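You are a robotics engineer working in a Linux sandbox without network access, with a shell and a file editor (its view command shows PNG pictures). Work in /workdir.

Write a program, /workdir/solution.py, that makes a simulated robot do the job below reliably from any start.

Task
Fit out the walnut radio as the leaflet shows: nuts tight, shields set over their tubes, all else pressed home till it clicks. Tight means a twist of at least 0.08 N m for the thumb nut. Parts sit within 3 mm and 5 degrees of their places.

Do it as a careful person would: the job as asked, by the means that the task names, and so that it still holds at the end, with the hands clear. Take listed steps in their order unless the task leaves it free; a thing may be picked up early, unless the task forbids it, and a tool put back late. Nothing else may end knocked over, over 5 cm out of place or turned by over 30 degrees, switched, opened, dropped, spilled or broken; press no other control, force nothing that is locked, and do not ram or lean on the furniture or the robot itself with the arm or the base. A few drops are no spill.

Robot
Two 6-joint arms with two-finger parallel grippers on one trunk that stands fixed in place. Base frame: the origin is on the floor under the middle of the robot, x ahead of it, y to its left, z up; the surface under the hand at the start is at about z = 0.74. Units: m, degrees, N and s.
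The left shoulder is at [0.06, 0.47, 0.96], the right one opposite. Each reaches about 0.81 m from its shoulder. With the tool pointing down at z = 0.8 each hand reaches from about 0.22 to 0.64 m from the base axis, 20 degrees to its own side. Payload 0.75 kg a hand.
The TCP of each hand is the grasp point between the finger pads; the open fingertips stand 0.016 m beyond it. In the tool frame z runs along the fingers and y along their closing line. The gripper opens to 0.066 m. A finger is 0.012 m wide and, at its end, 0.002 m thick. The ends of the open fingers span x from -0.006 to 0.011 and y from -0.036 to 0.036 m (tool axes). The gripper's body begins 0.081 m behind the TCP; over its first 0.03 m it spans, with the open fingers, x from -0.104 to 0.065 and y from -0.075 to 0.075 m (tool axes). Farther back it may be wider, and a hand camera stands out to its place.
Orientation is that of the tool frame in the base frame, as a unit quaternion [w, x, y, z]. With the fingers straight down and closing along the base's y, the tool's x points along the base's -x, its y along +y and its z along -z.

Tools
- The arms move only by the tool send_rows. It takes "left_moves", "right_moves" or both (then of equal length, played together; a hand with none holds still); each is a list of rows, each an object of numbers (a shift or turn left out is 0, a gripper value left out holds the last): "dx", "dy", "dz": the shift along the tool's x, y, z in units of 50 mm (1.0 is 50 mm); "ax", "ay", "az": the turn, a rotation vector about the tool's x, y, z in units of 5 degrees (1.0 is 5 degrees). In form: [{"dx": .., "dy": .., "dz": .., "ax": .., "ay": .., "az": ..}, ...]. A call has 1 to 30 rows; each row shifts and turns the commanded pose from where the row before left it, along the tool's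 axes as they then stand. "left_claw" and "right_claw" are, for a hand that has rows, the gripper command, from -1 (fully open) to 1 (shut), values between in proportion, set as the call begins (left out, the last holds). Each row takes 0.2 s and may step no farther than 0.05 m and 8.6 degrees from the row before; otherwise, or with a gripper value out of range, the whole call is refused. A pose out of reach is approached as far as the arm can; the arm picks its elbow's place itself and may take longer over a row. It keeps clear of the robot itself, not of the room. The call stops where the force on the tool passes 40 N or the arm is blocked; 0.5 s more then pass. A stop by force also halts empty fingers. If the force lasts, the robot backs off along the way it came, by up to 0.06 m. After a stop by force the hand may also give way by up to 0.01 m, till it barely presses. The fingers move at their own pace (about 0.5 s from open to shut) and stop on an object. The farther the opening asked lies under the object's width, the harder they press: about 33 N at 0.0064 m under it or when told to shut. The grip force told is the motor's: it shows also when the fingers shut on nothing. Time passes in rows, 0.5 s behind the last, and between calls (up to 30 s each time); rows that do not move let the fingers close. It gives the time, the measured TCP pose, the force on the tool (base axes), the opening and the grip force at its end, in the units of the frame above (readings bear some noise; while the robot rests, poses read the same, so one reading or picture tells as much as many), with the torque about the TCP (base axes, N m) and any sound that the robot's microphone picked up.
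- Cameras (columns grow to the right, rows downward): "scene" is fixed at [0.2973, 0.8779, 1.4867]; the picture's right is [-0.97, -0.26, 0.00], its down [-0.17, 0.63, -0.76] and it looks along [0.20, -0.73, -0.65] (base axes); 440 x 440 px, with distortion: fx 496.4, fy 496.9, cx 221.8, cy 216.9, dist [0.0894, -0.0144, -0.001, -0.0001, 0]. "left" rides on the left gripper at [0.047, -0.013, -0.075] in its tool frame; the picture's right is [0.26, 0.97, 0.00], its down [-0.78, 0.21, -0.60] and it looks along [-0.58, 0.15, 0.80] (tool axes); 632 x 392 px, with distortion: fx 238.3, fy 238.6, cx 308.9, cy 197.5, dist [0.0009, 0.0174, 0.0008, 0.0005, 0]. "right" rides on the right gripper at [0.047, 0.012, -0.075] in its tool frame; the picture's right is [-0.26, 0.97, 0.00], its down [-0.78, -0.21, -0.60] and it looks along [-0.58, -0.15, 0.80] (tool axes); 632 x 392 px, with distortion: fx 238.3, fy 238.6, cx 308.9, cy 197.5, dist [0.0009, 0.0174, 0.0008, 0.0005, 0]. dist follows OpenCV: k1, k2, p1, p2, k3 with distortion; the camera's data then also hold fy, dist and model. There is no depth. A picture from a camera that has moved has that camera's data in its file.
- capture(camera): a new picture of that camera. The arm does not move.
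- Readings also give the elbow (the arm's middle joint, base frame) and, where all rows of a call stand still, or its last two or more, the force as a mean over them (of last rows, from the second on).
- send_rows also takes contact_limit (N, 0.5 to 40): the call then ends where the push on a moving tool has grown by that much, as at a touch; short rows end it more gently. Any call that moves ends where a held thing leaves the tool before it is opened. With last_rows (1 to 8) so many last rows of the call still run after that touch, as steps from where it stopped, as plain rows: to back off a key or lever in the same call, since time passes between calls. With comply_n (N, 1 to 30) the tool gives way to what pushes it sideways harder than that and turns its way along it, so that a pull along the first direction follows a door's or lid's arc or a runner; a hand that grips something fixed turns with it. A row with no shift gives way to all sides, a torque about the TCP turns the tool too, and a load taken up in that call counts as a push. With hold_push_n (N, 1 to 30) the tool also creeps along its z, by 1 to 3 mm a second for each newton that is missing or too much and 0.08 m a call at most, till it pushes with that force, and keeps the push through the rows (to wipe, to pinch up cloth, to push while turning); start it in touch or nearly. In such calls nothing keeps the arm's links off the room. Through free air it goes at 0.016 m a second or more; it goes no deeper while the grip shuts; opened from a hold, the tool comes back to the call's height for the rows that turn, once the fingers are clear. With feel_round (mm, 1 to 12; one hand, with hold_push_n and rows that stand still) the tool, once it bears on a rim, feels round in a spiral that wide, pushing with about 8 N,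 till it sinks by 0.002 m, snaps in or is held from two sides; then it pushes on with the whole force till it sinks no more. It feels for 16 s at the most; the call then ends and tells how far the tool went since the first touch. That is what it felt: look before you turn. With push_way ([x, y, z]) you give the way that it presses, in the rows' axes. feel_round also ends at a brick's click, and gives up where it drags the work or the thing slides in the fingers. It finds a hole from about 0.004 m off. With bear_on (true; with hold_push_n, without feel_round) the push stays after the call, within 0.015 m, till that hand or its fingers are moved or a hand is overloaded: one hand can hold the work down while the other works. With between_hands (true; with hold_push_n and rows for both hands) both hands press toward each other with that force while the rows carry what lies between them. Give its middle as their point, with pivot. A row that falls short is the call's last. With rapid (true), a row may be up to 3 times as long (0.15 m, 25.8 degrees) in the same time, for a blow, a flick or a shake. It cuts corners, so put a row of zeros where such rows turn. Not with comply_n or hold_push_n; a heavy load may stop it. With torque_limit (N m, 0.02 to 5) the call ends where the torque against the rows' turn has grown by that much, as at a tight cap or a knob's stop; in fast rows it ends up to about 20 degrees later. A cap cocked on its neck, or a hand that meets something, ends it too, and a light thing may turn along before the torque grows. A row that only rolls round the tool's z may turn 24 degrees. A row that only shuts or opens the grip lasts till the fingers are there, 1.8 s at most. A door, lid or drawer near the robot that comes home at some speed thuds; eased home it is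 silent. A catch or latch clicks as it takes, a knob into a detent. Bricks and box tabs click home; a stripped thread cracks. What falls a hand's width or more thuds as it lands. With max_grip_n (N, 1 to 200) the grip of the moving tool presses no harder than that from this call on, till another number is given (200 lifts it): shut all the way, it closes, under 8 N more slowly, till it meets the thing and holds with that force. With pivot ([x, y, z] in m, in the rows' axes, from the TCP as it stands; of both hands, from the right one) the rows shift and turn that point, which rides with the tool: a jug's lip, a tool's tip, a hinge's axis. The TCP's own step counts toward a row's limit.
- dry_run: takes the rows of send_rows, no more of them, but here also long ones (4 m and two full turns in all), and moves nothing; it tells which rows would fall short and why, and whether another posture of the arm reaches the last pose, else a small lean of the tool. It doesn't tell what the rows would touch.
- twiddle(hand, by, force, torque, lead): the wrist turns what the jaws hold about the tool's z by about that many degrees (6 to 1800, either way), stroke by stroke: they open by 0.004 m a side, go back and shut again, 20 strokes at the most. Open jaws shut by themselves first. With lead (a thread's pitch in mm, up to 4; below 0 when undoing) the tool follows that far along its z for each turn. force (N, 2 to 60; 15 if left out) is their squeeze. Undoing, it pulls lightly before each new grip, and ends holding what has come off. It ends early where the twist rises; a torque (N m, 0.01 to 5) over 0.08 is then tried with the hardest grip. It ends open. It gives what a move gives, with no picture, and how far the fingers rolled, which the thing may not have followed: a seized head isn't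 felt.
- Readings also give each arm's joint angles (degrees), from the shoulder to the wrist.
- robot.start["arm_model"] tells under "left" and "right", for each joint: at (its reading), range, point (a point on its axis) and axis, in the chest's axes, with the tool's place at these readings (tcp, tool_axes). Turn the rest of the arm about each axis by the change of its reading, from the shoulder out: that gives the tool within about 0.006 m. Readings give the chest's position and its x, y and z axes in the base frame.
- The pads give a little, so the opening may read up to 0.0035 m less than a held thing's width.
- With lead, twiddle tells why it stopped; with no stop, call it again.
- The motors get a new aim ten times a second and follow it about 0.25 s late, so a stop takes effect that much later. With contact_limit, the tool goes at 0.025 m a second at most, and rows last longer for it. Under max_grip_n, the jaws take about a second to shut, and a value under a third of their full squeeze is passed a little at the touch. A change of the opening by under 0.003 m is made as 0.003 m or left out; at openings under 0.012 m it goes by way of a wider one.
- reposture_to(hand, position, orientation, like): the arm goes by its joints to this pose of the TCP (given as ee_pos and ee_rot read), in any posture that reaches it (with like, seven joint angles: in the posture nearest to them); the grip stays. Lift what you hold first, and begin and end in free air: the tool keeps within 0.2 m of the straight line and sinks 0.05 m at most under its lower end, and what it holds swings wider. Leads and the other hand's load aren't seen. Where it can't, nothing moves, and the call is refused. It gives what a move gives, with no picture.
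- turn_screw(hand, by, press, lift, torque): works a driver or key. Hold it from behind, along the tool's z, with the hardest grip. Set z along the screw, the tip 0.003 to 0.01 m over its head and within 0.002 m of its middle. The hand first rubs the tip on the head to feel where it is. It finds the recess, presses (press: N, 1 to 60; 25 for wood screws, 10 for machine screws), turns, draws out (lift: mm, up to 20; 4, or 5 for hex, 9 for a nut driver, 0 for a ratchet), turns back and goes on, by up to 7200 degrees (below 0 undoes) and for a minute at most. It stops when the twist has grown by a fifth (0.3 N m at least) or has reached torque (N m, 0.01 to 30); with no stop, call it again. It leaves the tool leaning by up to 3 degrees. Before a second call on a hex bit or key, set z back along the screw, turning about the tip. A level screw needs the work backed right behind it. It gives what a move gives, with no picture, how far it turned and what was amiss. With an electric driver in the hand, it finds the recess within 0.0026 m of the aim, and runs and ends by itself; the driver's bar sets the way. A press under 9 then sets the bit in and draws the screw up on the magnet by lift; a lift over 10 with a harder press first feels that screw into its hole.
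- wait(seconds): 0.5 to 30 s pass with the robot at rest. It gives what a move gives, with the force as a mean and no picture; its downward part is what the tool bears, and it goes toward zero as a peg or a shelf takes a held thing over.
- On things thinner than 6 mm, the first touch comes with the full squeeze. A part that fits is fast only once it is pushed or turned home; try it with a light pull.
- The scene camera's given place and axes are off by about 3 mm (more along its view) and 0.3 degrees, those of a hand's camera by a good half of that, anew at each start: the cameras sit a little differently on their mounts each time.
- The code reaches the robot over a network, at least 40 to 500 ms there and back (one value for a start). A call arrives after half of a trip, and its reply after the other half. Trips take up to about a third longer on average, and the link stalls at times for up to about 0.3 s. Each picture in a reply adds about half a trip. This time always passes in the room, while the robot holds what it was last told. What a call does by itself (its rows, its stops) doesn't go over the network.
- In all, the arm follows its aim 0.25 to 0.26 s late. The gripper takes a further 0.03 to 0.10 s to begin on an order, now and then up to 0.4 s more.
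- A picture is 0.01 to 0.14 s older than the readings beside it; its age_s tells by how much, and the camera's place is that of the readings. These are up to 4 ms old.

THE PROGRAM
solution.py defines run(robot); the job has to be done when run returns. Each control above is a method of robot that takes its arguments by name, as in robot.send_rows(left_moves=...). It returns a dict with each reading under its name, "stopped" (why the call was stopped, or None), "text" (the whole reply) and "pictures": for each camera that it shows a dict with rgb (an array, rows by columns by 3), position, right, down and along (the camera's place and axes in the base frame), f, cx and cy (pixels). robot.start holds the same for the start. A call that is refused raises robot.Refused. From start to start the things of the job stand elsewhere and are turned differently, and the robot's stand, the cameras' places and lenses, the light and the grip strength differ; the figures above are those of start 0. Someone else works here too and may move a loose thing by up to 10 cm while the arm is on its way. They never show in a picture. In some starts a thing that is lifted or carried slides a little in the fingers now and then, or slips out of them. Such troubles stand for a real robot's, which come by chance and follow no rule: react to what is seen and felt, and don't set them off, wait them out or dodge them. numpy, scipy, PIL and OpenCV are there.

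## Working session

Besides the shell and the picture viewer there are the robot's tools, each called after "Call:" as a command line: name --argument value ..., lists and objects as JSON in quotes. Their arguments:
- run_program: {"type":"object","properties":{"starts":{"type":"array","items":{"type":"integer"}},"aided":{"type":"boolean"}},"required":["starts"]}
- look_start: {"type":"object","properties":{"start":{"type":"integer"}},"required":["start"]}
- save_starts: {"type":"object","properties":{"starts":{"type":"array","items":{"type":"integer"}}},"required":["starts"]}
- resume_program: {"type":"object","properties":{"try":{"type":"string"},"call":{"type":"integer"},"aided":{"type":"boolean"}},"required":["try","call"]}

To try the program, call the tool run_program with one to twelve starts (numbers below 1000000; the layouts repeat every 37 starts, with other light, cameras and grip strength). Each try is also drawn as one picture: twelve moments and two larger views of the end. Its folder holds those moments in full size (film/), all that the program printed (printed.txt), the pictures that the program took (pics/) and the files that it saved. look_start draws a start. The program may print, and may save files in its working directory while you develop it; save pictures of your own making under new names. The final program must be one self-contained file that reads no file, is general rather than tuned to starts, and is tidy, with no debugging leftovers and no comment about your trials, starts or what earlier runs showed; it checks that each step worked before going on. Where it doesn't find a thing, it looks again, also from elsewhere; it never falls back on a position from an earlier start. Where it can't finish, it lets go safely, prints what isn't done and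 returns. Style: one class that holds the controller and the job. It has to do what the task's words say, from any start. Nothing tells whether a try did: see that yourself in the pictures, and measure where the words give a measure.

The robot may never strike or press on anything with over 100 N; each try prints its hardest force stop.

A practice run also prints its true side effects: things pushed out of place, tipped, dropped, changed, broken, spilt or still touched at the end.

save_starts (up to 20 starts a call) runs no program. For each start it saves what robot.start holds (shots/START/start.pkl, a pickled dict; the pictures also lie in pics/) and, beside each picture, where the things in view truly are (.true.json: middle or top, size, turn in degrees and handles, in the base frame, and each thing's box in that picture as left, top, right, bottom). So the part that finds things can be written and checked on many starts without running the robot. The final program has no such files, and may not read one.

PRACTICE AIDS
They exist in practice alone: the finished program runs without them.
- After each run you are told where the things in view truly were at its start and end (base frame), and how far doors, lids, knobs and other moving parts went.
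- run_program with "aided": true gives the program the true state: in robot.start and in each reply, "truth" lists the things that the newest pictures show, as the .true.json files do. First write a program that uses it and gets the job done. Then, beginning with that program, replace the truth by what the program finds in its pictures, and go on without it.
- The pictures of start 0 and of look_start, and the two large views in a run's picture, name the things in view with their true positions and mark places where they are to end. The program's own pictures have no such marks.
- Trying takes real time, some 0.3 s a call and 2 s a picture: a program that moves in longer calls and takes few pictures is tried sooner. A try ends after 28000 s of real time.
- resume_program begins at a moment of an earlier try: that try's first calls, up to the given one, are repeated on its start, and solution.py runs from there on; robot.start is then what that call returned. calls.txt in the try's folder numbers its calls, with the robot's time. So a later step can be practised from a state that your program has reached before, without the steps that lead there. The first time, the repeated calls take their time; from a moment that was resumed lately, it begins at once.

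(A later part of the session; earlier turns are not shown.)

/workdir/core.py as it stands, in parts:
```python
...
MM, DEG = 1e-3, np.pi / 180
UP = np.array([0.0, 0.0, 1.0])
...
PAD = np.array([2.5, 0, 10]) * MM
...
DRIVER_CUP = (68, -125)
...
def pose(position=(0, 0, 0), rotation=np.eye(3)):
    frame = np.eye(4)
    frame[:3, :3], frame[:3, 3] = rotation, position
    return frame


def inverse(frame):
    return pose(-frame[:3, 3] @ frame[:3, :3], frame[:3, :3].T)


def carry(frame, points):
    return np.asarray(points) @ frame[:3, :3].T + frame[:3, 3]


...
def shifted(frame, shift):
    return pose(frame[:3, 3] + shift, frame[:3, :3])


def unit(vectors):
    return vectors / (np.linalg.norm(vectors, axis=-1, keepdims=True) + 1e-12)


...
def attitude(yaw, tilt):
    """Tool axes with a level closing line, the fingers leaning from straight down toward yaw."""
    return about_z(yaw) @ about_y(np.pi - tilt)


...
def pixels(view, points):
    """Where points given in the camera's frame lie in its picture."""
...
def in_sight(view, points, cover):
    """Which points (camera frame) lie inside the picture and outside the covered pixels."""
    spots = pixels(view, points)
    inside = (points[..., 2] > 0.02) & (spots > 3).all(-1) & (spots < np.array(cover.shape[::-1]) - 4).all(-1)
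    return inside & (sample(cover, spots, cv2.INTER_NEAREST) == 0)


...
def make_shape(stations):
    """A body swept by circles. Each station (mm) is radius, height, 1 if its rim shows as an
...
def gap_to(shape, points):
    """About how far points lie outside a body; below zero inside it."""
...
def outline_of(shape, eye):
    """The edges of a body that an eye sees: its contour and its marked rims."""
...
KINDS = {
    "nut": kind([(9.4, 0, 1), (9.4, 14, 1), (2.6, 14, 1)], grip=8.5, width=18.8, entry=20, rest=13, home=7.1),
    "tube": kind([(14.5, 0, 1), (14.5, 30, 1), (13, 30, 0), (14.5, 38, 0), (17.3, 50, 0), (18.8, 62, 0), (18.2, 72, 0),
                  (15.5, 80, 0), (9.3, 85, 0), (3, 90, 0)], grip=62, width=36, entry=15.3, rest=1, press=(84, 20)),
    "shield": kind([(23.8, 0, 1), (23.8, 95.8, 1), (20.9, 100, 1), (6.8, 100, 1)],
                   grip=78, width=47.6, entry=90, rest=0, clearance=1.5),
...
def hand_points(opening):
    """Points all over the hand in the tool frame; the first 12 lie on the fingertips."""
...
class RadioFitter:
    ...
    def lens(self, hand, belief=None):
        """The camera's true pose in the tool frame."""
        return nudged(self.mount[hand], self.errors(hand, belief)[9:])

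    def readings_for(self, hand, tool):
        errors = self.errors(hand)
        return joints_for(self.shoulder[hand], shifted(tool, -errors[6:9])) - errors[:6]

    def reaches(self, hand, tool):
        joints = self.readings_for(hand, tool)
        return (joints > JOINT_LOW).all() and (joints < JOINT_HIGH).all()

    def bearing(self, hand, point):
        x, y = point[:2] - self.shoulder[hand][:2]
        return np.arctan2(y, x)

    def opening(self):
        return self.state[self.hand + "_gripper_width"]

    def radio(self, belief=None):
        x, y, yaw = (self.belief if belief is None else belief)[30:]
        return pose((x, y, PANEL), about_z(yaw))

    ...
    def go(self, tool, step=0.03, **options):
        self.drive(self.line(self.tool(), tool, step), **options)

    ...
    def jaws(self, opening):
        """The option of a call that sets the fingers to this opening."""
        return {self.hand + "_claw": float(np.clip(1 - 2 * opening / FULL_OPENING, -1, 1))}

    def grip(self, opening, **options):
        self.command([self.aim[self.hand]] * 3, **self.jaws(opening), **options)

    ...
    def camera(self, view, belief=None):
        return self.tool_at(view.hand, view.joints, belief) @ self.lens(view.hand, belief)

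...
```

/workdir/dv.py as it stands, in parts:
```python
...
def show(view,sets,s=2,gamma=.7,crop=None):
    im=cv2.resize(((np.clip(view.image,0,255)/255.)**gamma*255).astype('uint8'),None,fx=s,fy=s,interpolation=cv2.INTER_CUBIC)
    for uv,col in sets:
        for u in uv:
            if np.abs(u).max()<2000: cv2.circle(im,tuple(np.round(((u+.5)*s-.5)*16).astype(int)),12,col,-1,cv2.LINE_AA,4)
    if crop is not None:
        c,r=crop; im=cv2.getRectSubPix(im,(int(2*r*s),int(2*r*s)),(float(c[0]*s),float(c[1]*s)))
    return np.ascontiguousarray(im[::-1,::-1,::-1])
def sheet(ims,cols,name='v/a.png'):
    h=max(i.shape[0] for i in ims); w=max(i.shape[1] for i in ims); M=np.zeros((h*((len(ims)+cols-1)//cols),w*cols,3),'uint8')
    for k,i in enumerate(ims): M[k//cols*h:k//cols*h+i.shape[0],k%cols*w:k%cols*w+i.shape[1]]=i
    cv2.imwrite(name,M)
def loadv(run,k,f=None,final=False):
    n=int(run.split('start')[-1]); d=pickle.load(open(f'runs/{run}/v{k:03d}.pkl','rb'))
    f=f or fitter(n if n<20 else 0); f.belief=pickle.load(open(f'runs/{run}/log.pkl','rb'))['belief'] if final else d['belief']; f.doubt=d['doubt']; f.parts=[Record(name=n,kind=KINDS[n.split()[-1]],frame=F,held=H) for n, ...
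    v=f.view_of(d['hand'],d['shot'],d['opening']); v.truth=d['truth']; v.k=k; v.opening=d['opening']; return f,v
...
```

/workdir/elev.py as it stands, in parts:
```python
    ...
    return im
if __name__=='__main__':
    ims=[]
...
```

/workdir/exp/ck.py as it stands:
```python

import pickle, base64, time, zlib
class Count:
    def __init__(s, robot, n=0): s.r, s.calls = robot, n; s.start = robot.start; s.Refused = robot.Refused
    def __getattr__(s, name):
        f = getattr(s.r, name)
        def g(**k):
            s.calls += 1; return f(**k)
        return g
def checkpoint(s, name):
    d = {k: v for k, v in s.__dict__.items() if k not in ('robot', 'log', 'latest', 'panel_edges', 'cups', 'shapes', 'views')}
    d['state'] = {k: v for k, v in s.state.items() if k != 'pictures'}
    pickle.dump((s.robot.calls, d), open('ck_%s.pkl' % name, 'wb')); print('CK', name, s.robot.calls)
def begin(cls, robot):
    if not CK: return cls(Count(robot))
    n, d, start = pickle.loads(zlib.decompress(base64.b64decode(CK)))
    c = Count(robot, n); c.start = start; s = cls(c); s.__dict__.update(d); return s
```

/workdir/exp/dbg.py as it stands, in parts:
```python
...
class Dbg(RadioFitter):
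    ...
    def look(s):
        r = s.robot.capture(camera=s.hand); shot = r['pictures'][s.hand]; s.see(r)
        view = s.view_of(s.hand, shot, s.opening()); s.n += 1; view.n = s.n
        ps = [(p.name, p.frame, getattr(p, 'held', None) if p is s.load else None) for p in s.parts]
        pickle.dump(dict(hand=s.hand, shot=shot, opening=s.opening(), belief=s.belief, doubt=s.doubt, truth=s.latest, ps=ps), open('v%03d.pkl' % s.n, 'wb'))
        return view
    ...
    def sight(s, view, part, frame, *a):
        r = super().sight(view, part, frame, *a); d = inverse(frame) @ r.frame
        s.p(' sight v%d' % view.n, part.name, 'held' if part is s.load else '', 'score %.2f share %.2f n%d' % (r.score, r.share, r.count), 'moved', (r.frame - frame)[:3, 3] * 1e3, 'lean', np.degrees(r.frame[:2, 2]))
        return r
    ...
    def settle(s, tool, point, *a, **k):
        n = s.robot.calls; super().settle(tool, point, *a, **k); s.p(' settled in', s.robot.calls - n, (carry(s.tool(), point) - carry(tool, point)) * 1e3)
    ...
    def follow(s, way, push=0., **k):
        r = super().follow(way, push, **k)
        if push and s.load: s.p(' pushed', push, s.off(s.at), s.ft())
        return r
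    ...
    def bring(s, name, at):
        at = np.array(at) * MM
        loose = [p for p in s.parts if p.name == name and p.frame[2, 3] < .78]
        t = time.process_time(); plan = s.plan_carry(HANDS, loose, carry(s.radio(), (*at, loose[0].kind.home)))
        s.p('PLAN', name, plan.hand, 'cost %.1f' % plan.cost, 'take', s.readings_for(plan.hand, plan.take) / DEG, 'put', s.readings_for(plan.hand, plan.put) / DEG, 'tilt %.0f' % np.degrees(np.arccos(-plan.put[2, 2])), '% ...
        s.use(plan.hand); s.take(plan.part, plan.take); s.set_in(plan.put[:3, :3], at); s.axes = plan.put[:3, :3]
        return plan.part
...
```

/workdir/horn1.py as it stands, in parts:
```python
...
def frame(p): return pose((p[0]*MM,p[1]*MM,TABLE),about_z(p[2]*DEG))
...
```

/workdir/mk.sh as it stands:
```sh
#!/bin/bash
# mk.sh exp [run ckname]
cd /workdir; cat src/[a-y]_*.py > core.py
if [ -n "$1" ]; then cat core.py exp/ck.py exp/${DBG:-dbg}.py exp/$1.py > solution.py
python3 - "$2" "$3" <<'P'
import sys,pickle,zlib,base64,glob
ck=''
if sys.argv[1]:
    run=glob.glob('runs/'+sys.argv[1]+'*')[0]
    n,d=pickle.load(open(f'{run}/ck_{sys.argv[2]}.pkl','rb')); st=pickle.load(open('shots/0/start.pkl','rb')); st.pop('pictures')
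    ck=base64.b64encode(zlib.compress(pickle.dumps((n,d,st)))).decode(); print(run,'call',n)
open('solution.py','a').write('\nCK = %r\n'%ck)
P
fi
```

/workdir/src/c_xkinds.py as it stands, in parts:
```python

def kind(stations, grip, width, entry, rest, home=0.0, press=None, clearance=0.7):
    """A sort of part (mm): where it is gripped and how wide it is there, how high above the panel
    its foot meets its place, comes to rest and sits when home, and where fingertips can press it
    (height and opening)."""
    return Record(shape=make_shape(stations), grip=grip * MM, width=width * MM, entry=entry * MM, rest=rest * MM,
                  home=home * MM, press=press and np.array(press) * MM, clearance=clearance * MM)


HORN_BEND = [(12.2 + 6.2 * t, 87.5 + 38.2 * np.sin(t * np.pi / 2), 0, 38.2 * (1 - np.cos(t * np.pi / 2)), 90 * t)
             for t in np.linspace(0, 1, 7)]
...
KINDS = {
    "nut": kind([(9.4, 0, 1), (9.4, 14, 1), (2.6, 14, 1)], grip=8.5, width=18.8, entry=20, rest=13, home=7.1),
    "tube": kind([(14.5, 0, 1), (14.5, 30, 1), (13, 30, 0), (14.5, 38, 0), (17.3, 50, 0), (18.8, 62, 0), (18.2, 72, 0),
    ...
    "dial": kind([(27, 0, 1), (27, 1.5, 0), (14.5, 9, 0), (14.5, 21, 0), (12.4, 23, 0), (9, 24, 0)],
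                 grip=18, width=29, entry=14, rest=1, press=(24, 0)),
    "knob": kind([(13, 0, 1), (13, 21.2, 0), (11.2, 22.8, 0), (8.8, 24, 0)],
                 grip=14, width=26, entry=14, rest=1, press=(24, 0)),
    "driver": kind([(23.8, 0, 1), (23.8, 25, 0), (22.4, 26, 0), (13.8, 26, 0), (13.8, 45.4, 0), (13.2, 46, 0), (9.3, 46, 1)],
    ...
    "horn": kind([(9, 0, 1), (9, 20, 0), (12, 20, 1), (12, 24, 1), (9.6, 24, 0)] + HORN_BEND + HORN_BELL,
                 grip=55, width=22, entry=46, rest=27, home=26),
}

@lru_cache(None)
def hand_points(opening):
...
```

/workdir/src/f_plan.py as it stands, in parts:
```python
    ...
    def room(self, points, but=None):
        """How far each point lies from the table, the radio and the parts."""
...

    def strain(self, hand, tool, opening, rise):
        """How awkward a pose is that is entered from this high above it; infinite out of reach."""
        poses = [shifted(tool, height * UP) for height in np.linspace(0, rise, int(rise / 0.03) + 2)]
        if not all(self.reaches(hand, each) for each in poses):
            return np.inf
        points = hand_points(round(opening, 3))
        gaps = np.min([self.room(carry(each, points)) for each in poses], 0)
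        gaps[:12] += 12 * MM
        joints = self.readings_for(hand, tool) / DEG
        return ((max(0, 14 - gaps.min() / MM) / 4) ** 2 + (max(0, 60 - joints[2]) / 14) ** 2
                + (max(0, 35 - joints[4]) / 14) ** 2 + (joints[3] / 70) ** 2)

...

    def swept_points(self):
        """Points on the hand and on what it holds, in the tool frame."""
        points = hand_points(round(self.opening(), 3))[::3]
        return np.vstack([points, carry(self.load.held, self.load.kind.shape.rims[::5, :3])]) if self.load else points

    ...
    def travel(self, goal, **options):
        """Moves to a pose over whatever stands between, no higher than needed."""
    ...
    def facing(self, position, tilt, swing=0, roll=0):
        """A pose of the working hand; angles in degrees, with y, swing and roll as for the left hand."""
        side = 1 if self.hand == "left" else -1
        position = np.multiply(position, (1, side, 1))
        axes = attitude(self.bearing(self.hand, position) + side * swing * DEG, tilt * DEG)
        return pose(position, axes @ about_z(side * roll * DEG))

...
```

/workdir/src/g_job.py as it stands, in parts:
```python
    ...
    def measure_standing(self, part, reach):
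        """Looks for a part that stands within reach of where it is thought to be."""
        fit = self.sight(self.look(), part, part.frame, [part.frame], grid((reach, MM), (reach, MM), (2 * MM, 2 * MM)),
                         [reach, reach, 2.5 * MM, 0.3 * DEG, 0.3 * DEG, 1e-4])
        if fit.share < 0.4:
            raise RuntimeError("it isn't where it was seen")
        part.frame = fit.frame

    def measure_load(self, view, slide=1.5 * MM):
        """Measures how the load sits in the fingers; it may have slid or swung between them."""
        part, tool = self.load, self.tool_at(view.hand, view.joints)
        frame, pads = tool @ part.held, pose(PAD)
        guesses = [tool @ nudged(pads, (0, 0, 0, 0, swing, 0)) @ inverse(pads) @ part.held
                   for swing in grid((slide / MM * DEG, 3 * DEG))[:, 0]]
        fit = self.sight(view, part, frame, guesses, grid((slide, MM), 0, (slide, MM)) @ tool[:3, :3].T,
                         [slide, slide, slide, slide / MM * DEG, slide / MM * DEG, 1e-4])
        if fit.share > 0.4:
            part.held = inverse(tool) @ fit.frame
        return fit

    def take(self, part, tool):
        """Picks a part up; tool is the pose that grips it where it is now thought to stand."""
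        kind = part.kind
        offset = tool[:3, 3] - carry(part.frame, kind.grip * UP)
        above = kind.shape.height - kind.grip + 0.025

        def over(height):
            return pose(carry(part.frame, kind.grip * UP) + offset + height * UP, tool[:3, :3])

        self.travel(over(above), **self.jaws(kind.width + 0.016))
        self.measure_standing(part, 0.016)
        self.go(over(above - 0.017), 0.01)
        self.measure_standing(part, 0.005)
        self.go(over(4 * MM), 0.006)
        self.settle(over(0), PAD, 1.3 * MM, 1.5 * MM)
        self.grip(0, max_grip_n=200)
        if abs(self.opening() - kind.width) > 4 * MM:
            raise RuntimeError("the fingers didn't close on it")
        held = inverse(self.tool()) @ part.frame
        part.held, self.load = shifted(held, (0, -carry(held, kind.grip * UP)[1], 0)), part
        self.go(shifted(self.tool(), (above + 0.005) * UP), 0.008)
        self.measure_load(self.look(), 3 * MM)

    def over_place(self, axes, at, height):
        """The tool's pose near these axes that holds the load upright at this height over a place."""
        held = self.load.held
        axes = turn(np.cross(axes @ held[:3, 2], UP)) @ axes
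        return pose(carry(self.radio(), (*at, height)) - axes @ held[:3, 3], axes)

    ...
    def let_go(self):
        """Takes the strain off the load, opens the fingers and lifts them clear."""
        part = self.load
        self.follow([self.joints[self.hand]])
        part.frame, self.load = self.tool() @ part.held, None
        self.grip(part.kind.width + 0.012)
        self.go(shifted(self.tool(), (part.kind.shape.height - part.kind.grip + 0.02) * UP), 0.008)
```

```bash
cd /workdir; cat > t6.py <<'E'
from dv import *
np.set_printoptions(precision=0,suppress=True,linewidth=200)
sh=KINDS['horn'].shape
for g in (40,48,55):
  print('grip',g, 'rel', np.arange(0,141,10))
  for tilt in (30,40,50,60,70):
    row=[]
    for rel in np.arange(0,141,10):
        A=attitude(-rel*DEG,tilt*DEG); T=pose(g*MM*UP-A@PAD,A); P=hand_points(.036); P=P[P[:,2]<-.012]
        row.append(min(gap_to(sh,carry(shifted(T,-b*A[:,2]),P)).min() for b in (0,.015,.03,.05))/MM)
    print(tilt,np.array(row))
E
python3 t6.py; python3 - <<'E'
import cv2,numpy as np
ims=[cv2.imread(f'/workdir/shots/{n}/pics/000_scene.png') for n in (0,1,2,5,9,13)]
cv2.imwrite('/workdir/v/a.png',np.vstack([np.hstack(ims[:3]),np.hstack(ims[3:])]))
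E
```

```text
grip 40 rel [  0  10  20  30  40  50  60  70  80  90 100 110 120 130 140]
30 [  7.   7.   7.   7.   7.   7.   4.   1.  -2.  -6. -11. -16. -20. -23. -26.]
40 [ 10.  10.  10.  10.  10.  10.  10.  10.   8.   6.   1. -11. -20. -23. -26.]
50 [ 13.  13.  13.  13.  13.  13.  13.  13.  13.  13.  13.  -0. -12. -23. -26.]
60 [ 16.  16.  16.  16.  16.  16.  16.  16.  16.  16.  16.  10.  -4. -16. -26.]
70 [ 19.  19.  19.  19.  19.  19.  19.  19.  19.  19.  19.  17.   2. -11. -15.]
grip 48 rel [  0  10  20  30  40  50  60  70  80  90 100 110 120 130 140]
30 [  7.   7.   7.   7.   6.   3.   1.  -2.  -5.  -9. -14. -16. -19. -22. -26.]
40 [  9.   9.   9.   9.   9.   9.   9.   6.   4.   1.  -2.  -7. -16. -21. -28.]
50 [ 13.  13.  13.  13.  13.  13.  13.  13.  13.  11.   7.  -0. -12. -21. -27.]
60 [ 16.  16.  16.  16.  16.  16.  16.  16.  16.  16.  16.   8.  -6. -17. -26.]
70 [ 19.  19.  19.  19.  19.  19.  19.  19.  19.  19.  19.  15.   0. -13. -19.]
grip 55 rel [  0  10  20  30  40  50  60  70  80  90 100 110 120 130 140]
30 [  7.   7.   7.   6.   4.   1.  -2.  -6.  -9. -13. -14. -18. -18. -22. -28.]
40 [  9.   9.   9.   9.   9.   9.   7.   4.   0.  -4.  -7. -11. -16. -22. -26.]
50 [ 12.  12.  12.  12.  12.  12.  12.  12.  11.   7.   3.  -2.  -9. -22. -26.]
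60 [ 16.  16.  16.  16.  16.  16.  16.  16.  16.  16.  14.   8.  -7. -18. -27.]
70 [ 19.  19.  19.  19.  19.  19.  19.  19.  19.  19.  19.  14.  -2. -15. -23.]
```

View /workdir/v/a.png

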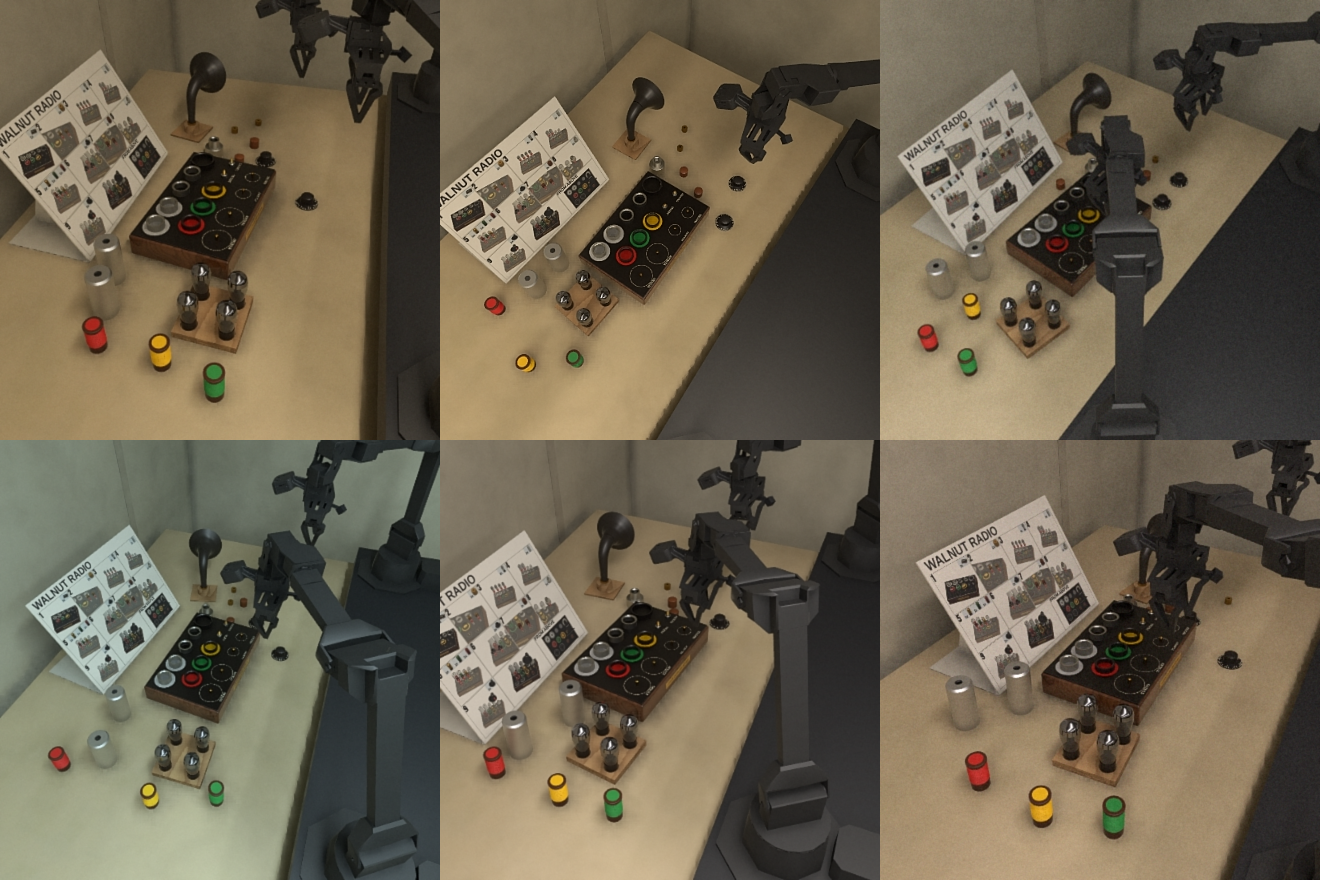

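```bash
cd /workdir; cp -r src old/src2; python3 - <<'E'
import re
p='src/c_xkinds.py'; s=open(p).read()
a=s.index('def kind('); b=s.index('HORN_BEND')
s=s[:a]+'''def kind(stations, grip, width, entry, rest, home=0.0, clearance=0.7):
    """A sort of part (mm): where it is gripped and how wide it is there, how high above the panel
    its foot meets its place, comes to rest and sits when home, and how well it must be aimed."""
    shape = make_shape(stations)
    return Record(shape=shape, bent=shape.middle[0] > 5 * MM, grip=grip * MM, width=width * MM, entry=entry * MM,
                  rest=rest * MM, home=home * MM, clearance=clearance * MM)


'''+s[b:]
s=re.sub(r', press=\(\d+, \d+\)','',s)
s=s.replace('entry=20, rest=13, home=7.1','entry=20, rest=13, home=7.8').replace('grip=18, width=29, entry=14','grip=18, width=29, entry=12').replace('grip=14, width=26, entry=14','grip=11, width=26, entry=12').replace('grip=55, width=22','grip=42, width=20.6')
s=s.replace('''@lru_cache(None)''','''def retreat(kind, tool):
    """The shift that takes the open fingers off a part: over its top, or back from under a bend."""
    return -0.05 * tool[:3, 2] if kind.bent else (kind.shape.height - kind.grip + 0.025) * UP


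@lru_cache(None)''')
open(p,'w').write(s)
p='src/f_plan.py'; s=open(p).read()
a=s.index('    def strain('); b=s.index('    def swept_points')
s=s[:a]+'''    def strain(self, hand, tool, opening, shifts=()):
        """How awkward a pose is, with the ways along these shifts from it; infinite out of reach."""
        poses = [tool] + [shifted(tool, share * shift) for shift in shifts for share in (0.5, 1)]
        if not all(self.reaches(hand, each) for each in poses):
            return np.inf
        gaps = np.min([self.room(carry(each, hand_points(round(opening, 3)))) for each in poses], 0)
        gaps[:12] += 12 * MM
        joints = self.readings_for(hand, tool) / DEG
        return ((max(0, 14 - gaps.min() / MM) / 4) ** 2 + (max(0, 60 - joints[2]) / 14) ** 2
                + (max(0, 35 - joints[4]) / 14) ** 2 + (joints[3] / 70) ** 2)

    def holding(self, hand, point, tilt, swing):
        """The tool's pose with its pads at a point, leaning by tilt and swung off the arm's plane."""
        axes = attitude(self.bearing(hand, point) + swing, tilt)
        return pose(point - axes @ PAD, axes)

    def best_swing(self, hand, kind, foot, tilt):
        """The strain and the pose of the least awkward way to hold a part that stands on this point."""
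        options = []
        for swing in np.arange(-90, 91, 15) * DEG:
            tool = self.holding(hand, foot + kind.grip * UP, tilt, swing)
            strain = self.strain(hand, tool, kind.width + 0.014, (retreat(kind, tool), (kind.entry - kind.home + 0.02) * UP))
            options.append((strain + (swing / (50 * DEG)) ** 2, tool))
        return min(options, key=lambda option: option[0])

    def plan_carry(self, hands, parts, place):
        """Picks the hand, the part and the poses that bring one of these parts to a place best."""
        kind, plans = parts[0].kind, []
        for hand in hands:
            for tilt in np.arange(0, 61, 7.5) * DEG:
                cost, put = self.best_swing(hand, kind, place, tilt)
                for part in parts if cost < np.inf else ():
                    more, take = self.best_swing(hand, kind, part.frame[:3, 3], tilt)
                    plans.append(Record(cost=cost + more + (tilt / (25 * DEG)) ** 2, hand=hand, part=part, take=take, put=put))
        return min(plans + [Record(cost=np.inf)], key=lambda plan: plan.cost)

'''+s[b:]
open(p,'w').write(s)
p='src/g_job.py'; s=open(p).read()
s=s.replace("[reach, reach, 2.5 * MM, 0.3 * DEG, 0.3 * DEG, 1e-4])","[reach, reach, 2.5 * MM, 0.3 * DEG, 0.3 * DEG, 5 * DEG if part.kind.bent else 1e-4])")
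s=s.replace("[slide, slide, slide, slide / MM * DEG, slide / MM * DEG, 1e-4])","[slide, slide, slide, slide / MM * DEG, slide / MM * DEG, DEG if part.kind.bent else 1e-4])")
a=s.index('    def take('); b=s.index('    def over_place')
s=s[:a]+'''    def grasp(self, part, axes):
        """Grips a standing part with the tool in these axes, looking at it twice on the way in."""
        kind, back = part.kind, retreat(part.kind, pose(rotation=axes))

        def near(distance):
            return pose(carry(part.frame, kind.grip * UP) - axes @ PAD + distance * unit(back), axes)

        self.travel(near(np.linalg.norm(back)), **self.jaws(kind.width + 0.016))
        self.measure_standing(part, 0.016)
        self.go(near(np.linalg.norm(back) - 0.017), 0.01)
        self.measure_standing(part, 0.005)
        self.go(near(4 * MM), 0.006)
        self.settle(near(0), PAD, 1.3 * MM, 1.5 * MM)
        self.grip(0, max_grip_n=200)
        if abs(self.opening() - kind.width) > 4 * MM:
            raise RuntimeError("the fingers didn't close on it")
        held = inverse(self.tool()) @ part.frame
        part.held, self.load = shifted(held, (0, -carry(held, kind.grip * UP)[1], 0)), part

    def take(self, part, axes):
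        self.grasp(part, axes)
        self.go(shifted(self.tool(), 0.04 * UP), 0.008)
        self.measure_load(self.look(), 3 * MM)

'''+s[b:]
s=s.replace("self.go(shifted(self.tool(), (part.kind.shape.height - part.kind.grip + 0.02) * UP), 0.008)","self.go(shifted(self.tool(), retreat(part.kind, self.tool())), 0.008)")
s+='''
    def press(self):
        """Presses the load down, harder each time, till it clicks."""
        heard, goal = len(self.sounds), self.readings_for(self.hand, shifted(self.tool(), -1.5 * MM * UP))
        for push in (8, 14, 20, 26, 32):
            self.follow([goal], push=push)
            if any("snap" in sound for sound in self.sounds[heard:]):
                return True
        return False

    # ------------------------------------------------------------ turning a part in its place

    def arc(self, point, tilt, first, last):
        """The joint readings that swing the pads about the upright through a point."""
        swings = np.linspace(first, last, int(abs(last - first) / (7 * DEG)) + 2)[1:]
        return [self.readings_for(self.hand, self.holding(self.hand, point, tilt, swing)) for swing in swings]

    def plan_stroke(self, horn, angle):
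        """The tilt and the swings of the stroke that turns the horn farthest by this angle."""
        point, others, strokes = carry(horn.frame, horn.kind.grip * UP), [p for p in self.parts if p is not horn], []
        swings = np.sign(angle) * np.arange(-85, 86, 5) * DEG
        for tilt in np.arange(30, 71, 5) * DEG:
            tools = [self.holding(self.hand, point, tilt, swing) for swing in swings]
            entering = [self.strain(self.hand, tool, horn.kind.width + 0.016, [retreat(horn.kind, tool)]) for tool in tools]
            for first in np.flatnonzero(np.array(entering) < 9):
                steps = min(int(np.ceil(abs(angle) / (5 * DEG))), len(swings) - 1 - first)
                free = [self.reaches(self.hand, tool) for tool in tools[first + 1:first + 1 + steps]] + [False]
                turned = min(abs(angle), free.index(False) * 5 * DEG)
                worth = turned / DEG + 20 * (turned == abs(angle)) - 2 * entering[first]
                strokes.append((worth, tilt, swings[first], swings[first] + np.sign(angle) * turned))
        return max(strokes)[1:]
'''
open(p,'w').write(s)
p='exp/dbg.py'; s=open(p).read()
s=s.replace("s.take(plan.part, plan.take)","s.take(plan.part, plan.take[:3, :3])")
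s=s.replace("'lean', np.degrees(r.frame[:2, 2]))","'lean', np.degrees(r.frame[:2, 2]), 'yaw %.1f' % np.degrees(np.arctan2(r.frame[1, 0], r.frame[0, 0])) if part.kind.bent else '')")
open(p,'w').write(s)
p='exp/ck.py'; s=open(p).read()
s=s.replace("s.__dict__.update(d); return s","s.__dict__.update(d)\n    for p in s.parts: p.kind = KINDS[p.name.split()[-1]]\n    return s")
open(p,'w').write(s)
E
cat > exp/e10.py <<'E'
def run(robot):
    s = begin(Dbg, robot)
    horn = s.parts[-1]
    s.travel(s.facing((.52, .30, .98), 25, 0)); s.measure_standing(horn, .016); checkpoint(s, 'seen')
    s.bring('horn', DRIVER_CUP); checkpoint(s, 'in'); s.look()
    s.let_go(); s.measure_standing(horn, .004); s.p('on panel', (inverse(s.radio()) @ horn.frame)[:3, 3] * 1e3); checkpoint(s, 'set')
E
./mk.sh e10 015 driver
```

```text
runs/015_start1 call 212
```

Call:
resume_program --try "015_start1" --call 212 --aided true

```text
start 1: the program crashed; ended at 602 s after 62 calls; force stops 0; side effects: wireless horn is still touched; picture: runs/018_start1/film.png
truly, at the start (base frame, m): walnut radio middle [0.492, 0.038, 0.78], turned -90.0 degrees; tube shield middle [0.645, 0.237, 0.79], turned -79.0 degrees; tube shield middle [0.647, 0.329, 0.79], turned -114.0 degrees; thumb nut middle [0.584, -0.274, 0.747], turned -112.0 degrees; thumb nut middle [0.614, -0.345, 0.747], turned -61.0 degrees; radio tube middle [0.478, 0.321, 0.791], turned -95.0 degrees; radio tube middle [0.548, 0.316, 0.791], turned -95.0 degrees; radio tube middle [0.473, 0.251, 0.791], turned -95.0 degrees; radio tube middle [0.543, 0.246, 0.791], turned -95.0 degrees; red coil middle [0.694, 0.424, 0.771], turned -78.0 degrees; green coil middle [0.44, 0.41, 0.771], turned -85.0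 degrees; yellow coil middle [0.532, 0.484, 0.771], turned -119.0 degrees; tuning dial middle [0.334, -0.133, 0.752], turned -100.0 degrees; tuning dial middle [0.37, -0.268, 0.752], turned -56.0 degrees; small knob middle [0.449, -0.169, 0.752], turned -73.0 degrees; small knob middle [0.524, -0.205, 0.752], turned -118.0 degrees
truly, at the end (base frame, m): walnut radio middle [0.492, 0.038, 0.78], turned -90.0 degrees; tube shield middle [0.645, 0.237, 0.79], turned -79.0 degrees; tube shield middle [0.647, 0.329, 0.79], turned -114.0 degrees; thumb nut middle [0.584, -0.274, 0.747], turned -112.0 degrees; thumb nut middle [0.614, -0.345, 0.747], turned -61.0 degrees; radio tube middle [0.478, 0.321, 0.791], turned -95.0 degrees; radio tube middle [0.548, 0.316, 0.791], turned -95.0 degrees; radio tube middle [0.472, 0.252, 0.791], turned -95.0 degrees; radio tube middle [0.558, 0.037, 0.845], turned -141.0 degrees; red coil middle [0.694, 0.424, 0.771], turned -78.0 degrees; green coil middle [0.492, 0.068, 0.831], turned -119.0 degrees; yellow coil middle [0.532, 0.484, 0.771], turned -119.0 degrees; tuning dial middle [0.426, 0.078, 0.813], turned -111.0 degrees; tuning dial middle [0.37, -0.268, 0.752], turned -56.0 degrees; small knob middle [0.449, -0.169, 0.752], turned -73.0 degrees; small knob middle [0.429, -0.069, 0.819], turned -106.0 degrees
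 [ 3.6  1.  44.5 -1.4 -0.3] F[-5 -5 10] T-0.18 w20.2 g32
 240  sight v63 horn held score 0.53 share 0.67 n96 moved [-0.2 -0.4  0. ] lean [1.  0.2] yaw -87.4
 240  panel v63 False 0.00 n0 tool shift [0. 0. 0.]
 246  settled in 6 [-0.5 -1.9  0.5]
 247  pushed 2 [-0.  -0.  30.7 -0.1 -0.1] F[0 1 2] T-0.14 w20.5 g30
 249  sight v64 horn held score 0.49 share 0.68 n94 moved [ 2.1 -0.   0.1] lean [-2.3  0.2] yaw -87.3
 249  panel v64 False 0.00 n0 tool shift [0. 0. 0.]
 253  settled in 4 [-0.2  0.1  1.7]
 254  pushed 2 [ 3.6  0.1 33.1 -0.8 -0.1] F[-4 -3  7] T-0.07 w20.2 g31
 256  sight v65 horn held score 0.53 share 0.62 n86 moved [-0.7  0.1  0.5] lean [0.2 0.5] yaw -87.3
 256  panel v65 False 0.00 n0 tool shift [0. 0. 0.]
 257  settled in 1 [ 0.3  0.5 -1.7]
 258  pushed 2 [-0.2  0.3 31.2 -0.1 -0.1] F[-2 -2  3] T-0.11 w20.2 g31
 260  sight v66 horn held score 0.55 share 0.65 n90 moved [ 1.6 -0.3 -0.1] lean [-1.   0.4] yaw -87.1
 260  panel v66 False 0.00 n0 tool shift [0. 0. 0.]
 261  settled in 1 [-0.1 -0.6 -0.4]
 262  pushed 2 [ 5.1  1.1 44.9 -1.4 -0.4] F[-4 -4 10] T0.04 w20.2 g31
 264  sight v67 horn held score 0.48 share 0.66 n94 moved [-1.9 -0.2 -0.1] lean [2.8 0.2] yaw -87.0
 264  panel v67 False 0.00 n0 tool shift [0. 0. 0.]
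 267  settled in 3 [0.4 0.1 1.7]
 268  pushed 2 [ 1.2  0.2 31.2 -0.3 -0.3] F[0 0 3] T-0.15 w20.2 g31
 270  sight v68 horn held score 0.53 share 0.59 n83 moved [0.3 0.3 0.6] lean [-1.7  0.3] yaw -87.4
 270  panel v68 False 0.00 n0 tool shift [0. 0. 0.]
 272  settled in 2 [-0.  -0.4  0.7]
 273  pushed 2 [ 2.9  0.6 44.7 -1.7 -0.4] F[-3 -2 10] T-0.18 w20.2 g31
Traceback (most recent call last):
  File "solution.py", line 1020, in run
    s.bring('horn', DRIVER_CUP); checkpoint(s, 'in'); s.look()
    ~~~~~~~^^^^^^^^^^^^^^^^^^^^
  File "solution.py", line 1012, in bring
    s.use(plan.hand); s.take(plan.part, plan.take[:3, :3]); s.set_in(plan.put[:3, :3], at); s.axes = plan.put[:3, :3]
                                                            ~~~~~~~~^^^^^^^^^^^^^^^^^^^^^^
  File "solution.py", line 988, in set_in
    s.at = at; super().set_in(axes, at)
               ~~~~~~~~~~~~~~^^^^^^^^^^
  File "solution.py", line 887, in set_in
    raise RuntimeError("it won't go into its place")
RuntimeError: it won't go into its place
```

```bash
cd /workdir; head -32 runs/018_start1/printed.txt; ls runs/018_start1/v*.pkl; cat > full.py <<'E'
from dv import *
import sys
def full(run,ks,s=1.2,cols=2,name=None):
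    run=glob.glob('runs/'+run+'*')[0][5:]; ims=[]
    for k in ks:
        f,v=loadv(run,k); C=inverse(f.camera(v)); sets=[]
        try: g,_=loadv(run,k+1)
        except: g=f
        for p in g.parts:
            if name and p.name not in name: continue
            if p is g.load and f.load is None: p=[q for q in f.parts if q.name==p.name][0]
            F=inverse(f.lens(v.hand))@p.held if p.held is not None else C@p.frame
            E=outline_of(p.kind.shape,inverse(F)[:3,3]); H=carry(F,E[:,:3]); sets.append((pixels(v,H[in_sight(v,H,v.fingers)]),(0,255,0)))
        H=carry(C@f.radio(),f.panel_edges[::2,:3]); sets.append((pixels(v,H[in_sight(v,H,v.fingers)]),(255,255,0)))
        im=show(v,sets,s,gamma=.6); cv2.putText(im,str(k),(3,14),0,.5,(255,255,0)); ims.append(im)
    sheet(ims,cols)
if __name__=='__main__': full(sys.argv[1],eval(sys.argv[2]),*[eval(a) for a in sys.argv[3:]])
E
python3 full.py 018 "[55,56,58,59,61,64]"
```

```text
 214  sight v55 horn  score 0.63 share 0.73 n270 moved [2.6 1.5 1.8] lean [ 0.9 -0.9] yaw -89.6
CK seen 214
 214 PLAN horn right cost 15.8 take [ 30.6  64.4  53.3 -76.1  34.  102.1] put [ 51.6  46.   74.4 -73.4  50.4 111.9] tilt 60 0.4s
 216  sight v56 horn  score 0.60 share 0.55 n141 moved [-2.4  2.3  0.6] lean [ 0.2 -1.7] yaw -85.3
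 218  sight v57 horn  score 0.59 share 0.66 n158 moved [ 0.7  0.7 -0.3] lean [-0.  -2.1] yaw -89.3
 221  settled in 2 [-0.3 -0.  -1.1]
 224  sight v58 horn held score 0.57 share 0.63 n94 moved [ 4.2 -0.4  0.5] lean [-0.8 -1.4] yaw -89.4
 226  sight v59 horn held score 0.56 share 0.67 n99 moved [ 0.6 -0.2 -0.1] lean [0.1 0.5] yaw -87.4
 226  panel v59 False 0.00 n0 tool shift [0. 0. 0.]
 228  sight v60 horn held score 0.58 share 0.70 n103 moved [-0.2  0.   0. ] lean [ 0.  -0.8] yaw -87.7
 228  panel v60 False 0.00 n0 tool shift [0. 0. 0.]
 230  sight v61 horn held score 0.55 share 0.73 n108 moved [ 0.2 -0.   0. ] lean [ 0.  -0.3] yaw -87.4
 230  panel v61 False 0.00 n0 tool shift [0. 0. 0.]
 231  settled in 1 [ 0.  -0.4  0.1]
 232  pushed 2 [ 0.9  0.3 30.  -0.2  0.1] F[-3 -4  6] T0.03 w20.2 g31
 234  sight v62 horn held score 0.46 share 0.61 n86 moved [1.7 0.  0.3] lean [-2.6  0.5] yaw -87.5
 234  panel v62 False 0.00 n0 tool shift [0. 0. 0.]
 237  settled in 3 [ 0.2  0.1 -0. ]
 238  pushed 2 [ 3.6  1.  44.5 -1.4 -0.3] F[-5 -5 10] T-0.18 w20.2 g32
 240  sight v63 horn held score 0.53 share 0.67 n96 moved [-0.2 -0.4  0. ] lean [1.  0.2] yaw -87.4
 240  panel v63 False 0.00 n0 tool shift [0. 0. 0.]
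 246  settled in 6 [-0.5 -1.9  0.5]
 247  pushed 2 [-0.  -0.  30.7 -0.1 -0.1] F[0 1 2] T-0.14 w20.5 g30
 249  sight v64 horn held score 0.49 share 0.68 n94 moved [ 2.1 -0.   0.1] lean [-2.3  0.2] yaw -87.3
 249  panel v64 False 0.00 n0 tool shift [0. 0. 0.]
 253  settled in 4 [-0.2  0.1  1.7]
 254  pushed 2 [ 3.6  0.1 33.1 -0.8 -0.1] F[-4 -3  7] T-0.07 w20.2 g31
 256  sight v65 horn held score 0.53 share 0.62 n86 moved [-0.7  0.1  0.5] lean [0.2 0.5] yaw -87.3
 256  panel v65 False 0.00 n0 tool shift [0. 0. 0.]
 257  settled in 1 [ 0.3  0.5 -1.7]
 258  pushed 2 [-0.2  0.3 31.2 -0.1 -0.1] F[-2 -2  3] T-0.11 w20.2 g31
 260  sight v66 horn held score 0.55 share 0.65 n90 moved [ 1.6 -0.3 -0.1] lean [-1.   0.4] yaw -87.1
runs/018_start1/v055.pkl
runs/018_start1/v056.pkl
runs/018_start1/v057.pkl
runs/018_start1/v058.pkl
runs/018_start1/v059.pkl
runs/018_start1/v060.pkl
runs/018_start1/v061.pkl
runs/018_start1/v062.pkl
runs/018_start1/v063.pkl
runs/018_start1/v064.pkl
runs/018_start1/v065.pkl
runs/018_start1/v066.pkl
runs/018_start1/v067.pkl
runs/018_start1/v068.pkl
```

View /workdir/v/a.png

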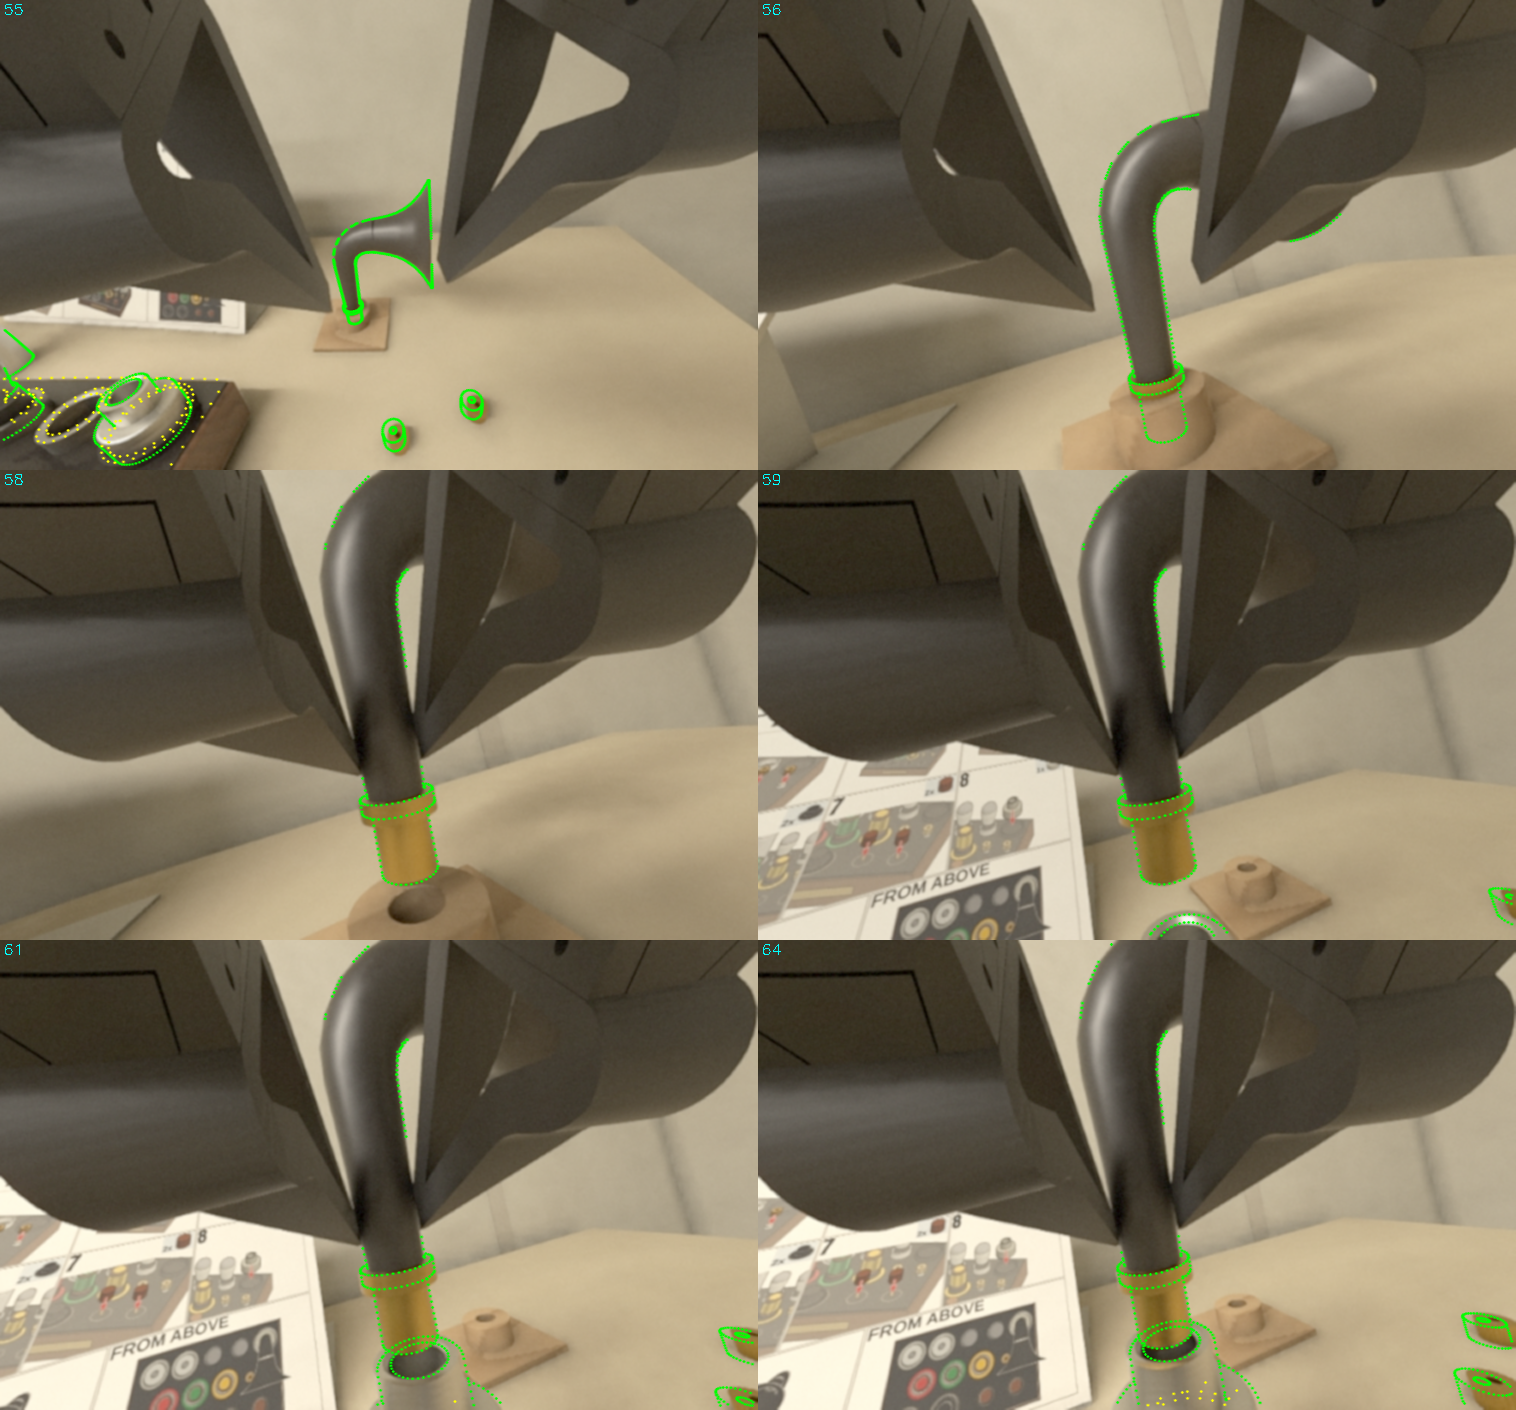

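```bash
cd /workdir; cat > t7.py <<'E'
from dv import *
ims=[]
for k in (58,59,61):
    f,v=loadv('018_start1',k); g,_=loadv('018_start1',k+1); p=g.load; F=inverse(f.lens(v.hand))@p.held
    c=pixels(v,carry(F,(0,0,.010))); E=outline_of(p.kind.shape,inverse(F)[:3,3]); H=carry(F,E[:,:3])
    ims.append(show(v,[(pixels(v,H),(0,255,0))],4.5,gamma=.7,crop=(c,55)))
sheet(ims,3)
E
python3 t7.py; cat prof.py | head -50
```

```text
from dv import *
import sys
S=dict(
nut=[[9.5,0,1],[9.5,14,1],[2.7,14,1]],
knob=[[13,0,1],[13,20,0],[11.5,22.8,0],[8,24,0]],
dial=[[27,0,1],[27,2,0],[14,8,0],[14,20,0],[12.5,23,0],[9,24,0]],
coil=[[16,0,1],[16,14,0],[17,14,1],[17,57,0],[17.5,57,1],[17.5,61,0],[16.5,62,0],[12.5,62,1]],
shield=[[24,0,1],[24,95,1],[20.5,100,1],[6.2,100,1]],
tube=[[14,0,0],[14,8,1],[14,22,1],[13,22,0],[15,35,0],[17.5,50,0],[19,62,0],[18,71,0],[14,79,0],[8,84,0],[3.5,87,0],[3,90,0]],
driver=[[24,0,1],[24,25,0],[22,28,1],[13,28,0],[13,45,0],[12,46,1],[9.5,46,1]],
)
V=dict(
nut=[('008_start1',range(25,29),(.5815,-.2775,.74)),('009_start1',range(25,28),(.611,-.348,.74))],
knob=[('008_start1',range(29,32),(.446,-.172,.74)),('009_start1',range(22,25),(.446,-.172,.74))],
dial=[('008_start1',range(32,35),(.367,-.271,.74)),('009_start1',range(20,22),(.367,-.271,.74))],
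coil=[('008_start1',range(21,24),(.437,.406,.74)),('009_start1',[15],(.529,.48,.74)),('009_start1',[16,17,18],(.691,.42,.74))],
shield=[('008_start1',range(16,21),(.644,.325,.74)),('009_start1',range(16,20),(.644,.325,.74))],
tube=[('008_start1',range(12,16),(.475,.317,.746)),('009_start1',range(12,15),(.470,.247,.746))],
driver=[('009_start1',range(28,32),(.603,-.178,.74))],
)
def groups(n):
    G=[]
    for run,ks,c in V[n]:
        vs=[]
        for k in ks:
            f,v=loadv(run,k); v.cam=f.camera(v); vs.append(v)
        G.append([vs,pose(c)])
    return G
def place(sh,G,reaches,zs=1.):
    for g in G:
        for R in reaches:
            T=g[1]; cov=np.diag([5*MM,5*MM,zs*MM,1e-5,1e-5,1e-5])**2
            for v in g[0]:
                r=fit_edges(v,inverse(v.cam)@T,cov,lambda e:outline_of(sh,e),v.fingers,(R,)); T=v.cam@r.frame; cov=r.spread+np.diag([.2*MM]*3+[0]*3)**2; v.r=r
            g[1]=T
        print(g[1][:3,3]*1e3,[round(float(v.r.share),2) for v in g[0]])
def draw(sh,G,size=400):
    ims=[]
    for vs,T in G:
        for v in vs:
            F=v.r.frame; e=outline_of(sh,inverse(F)[:3,3]); uv=pixels(v,carry(F,e[:,:3])); r=np.ptp(uv,axis=0).max()/2+8
            if r>300: continue
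            ims.append(cv2.resize(show(v,[(uv,(0,255,255))],s=size/2/r,crop=((uv.min(0)+uv.max(0))/2,r)),(size,size)))
    return ims
if __name__=='__main__':
    ims=[]
    for n in sys.argv[1:]:
        sh=make_shape(S[n]); G=groups(n); print(n); place(sh,G,(12,8,5,3)); ims+=draw(sh,G)[-5:]
    sheet(ims,5)
```

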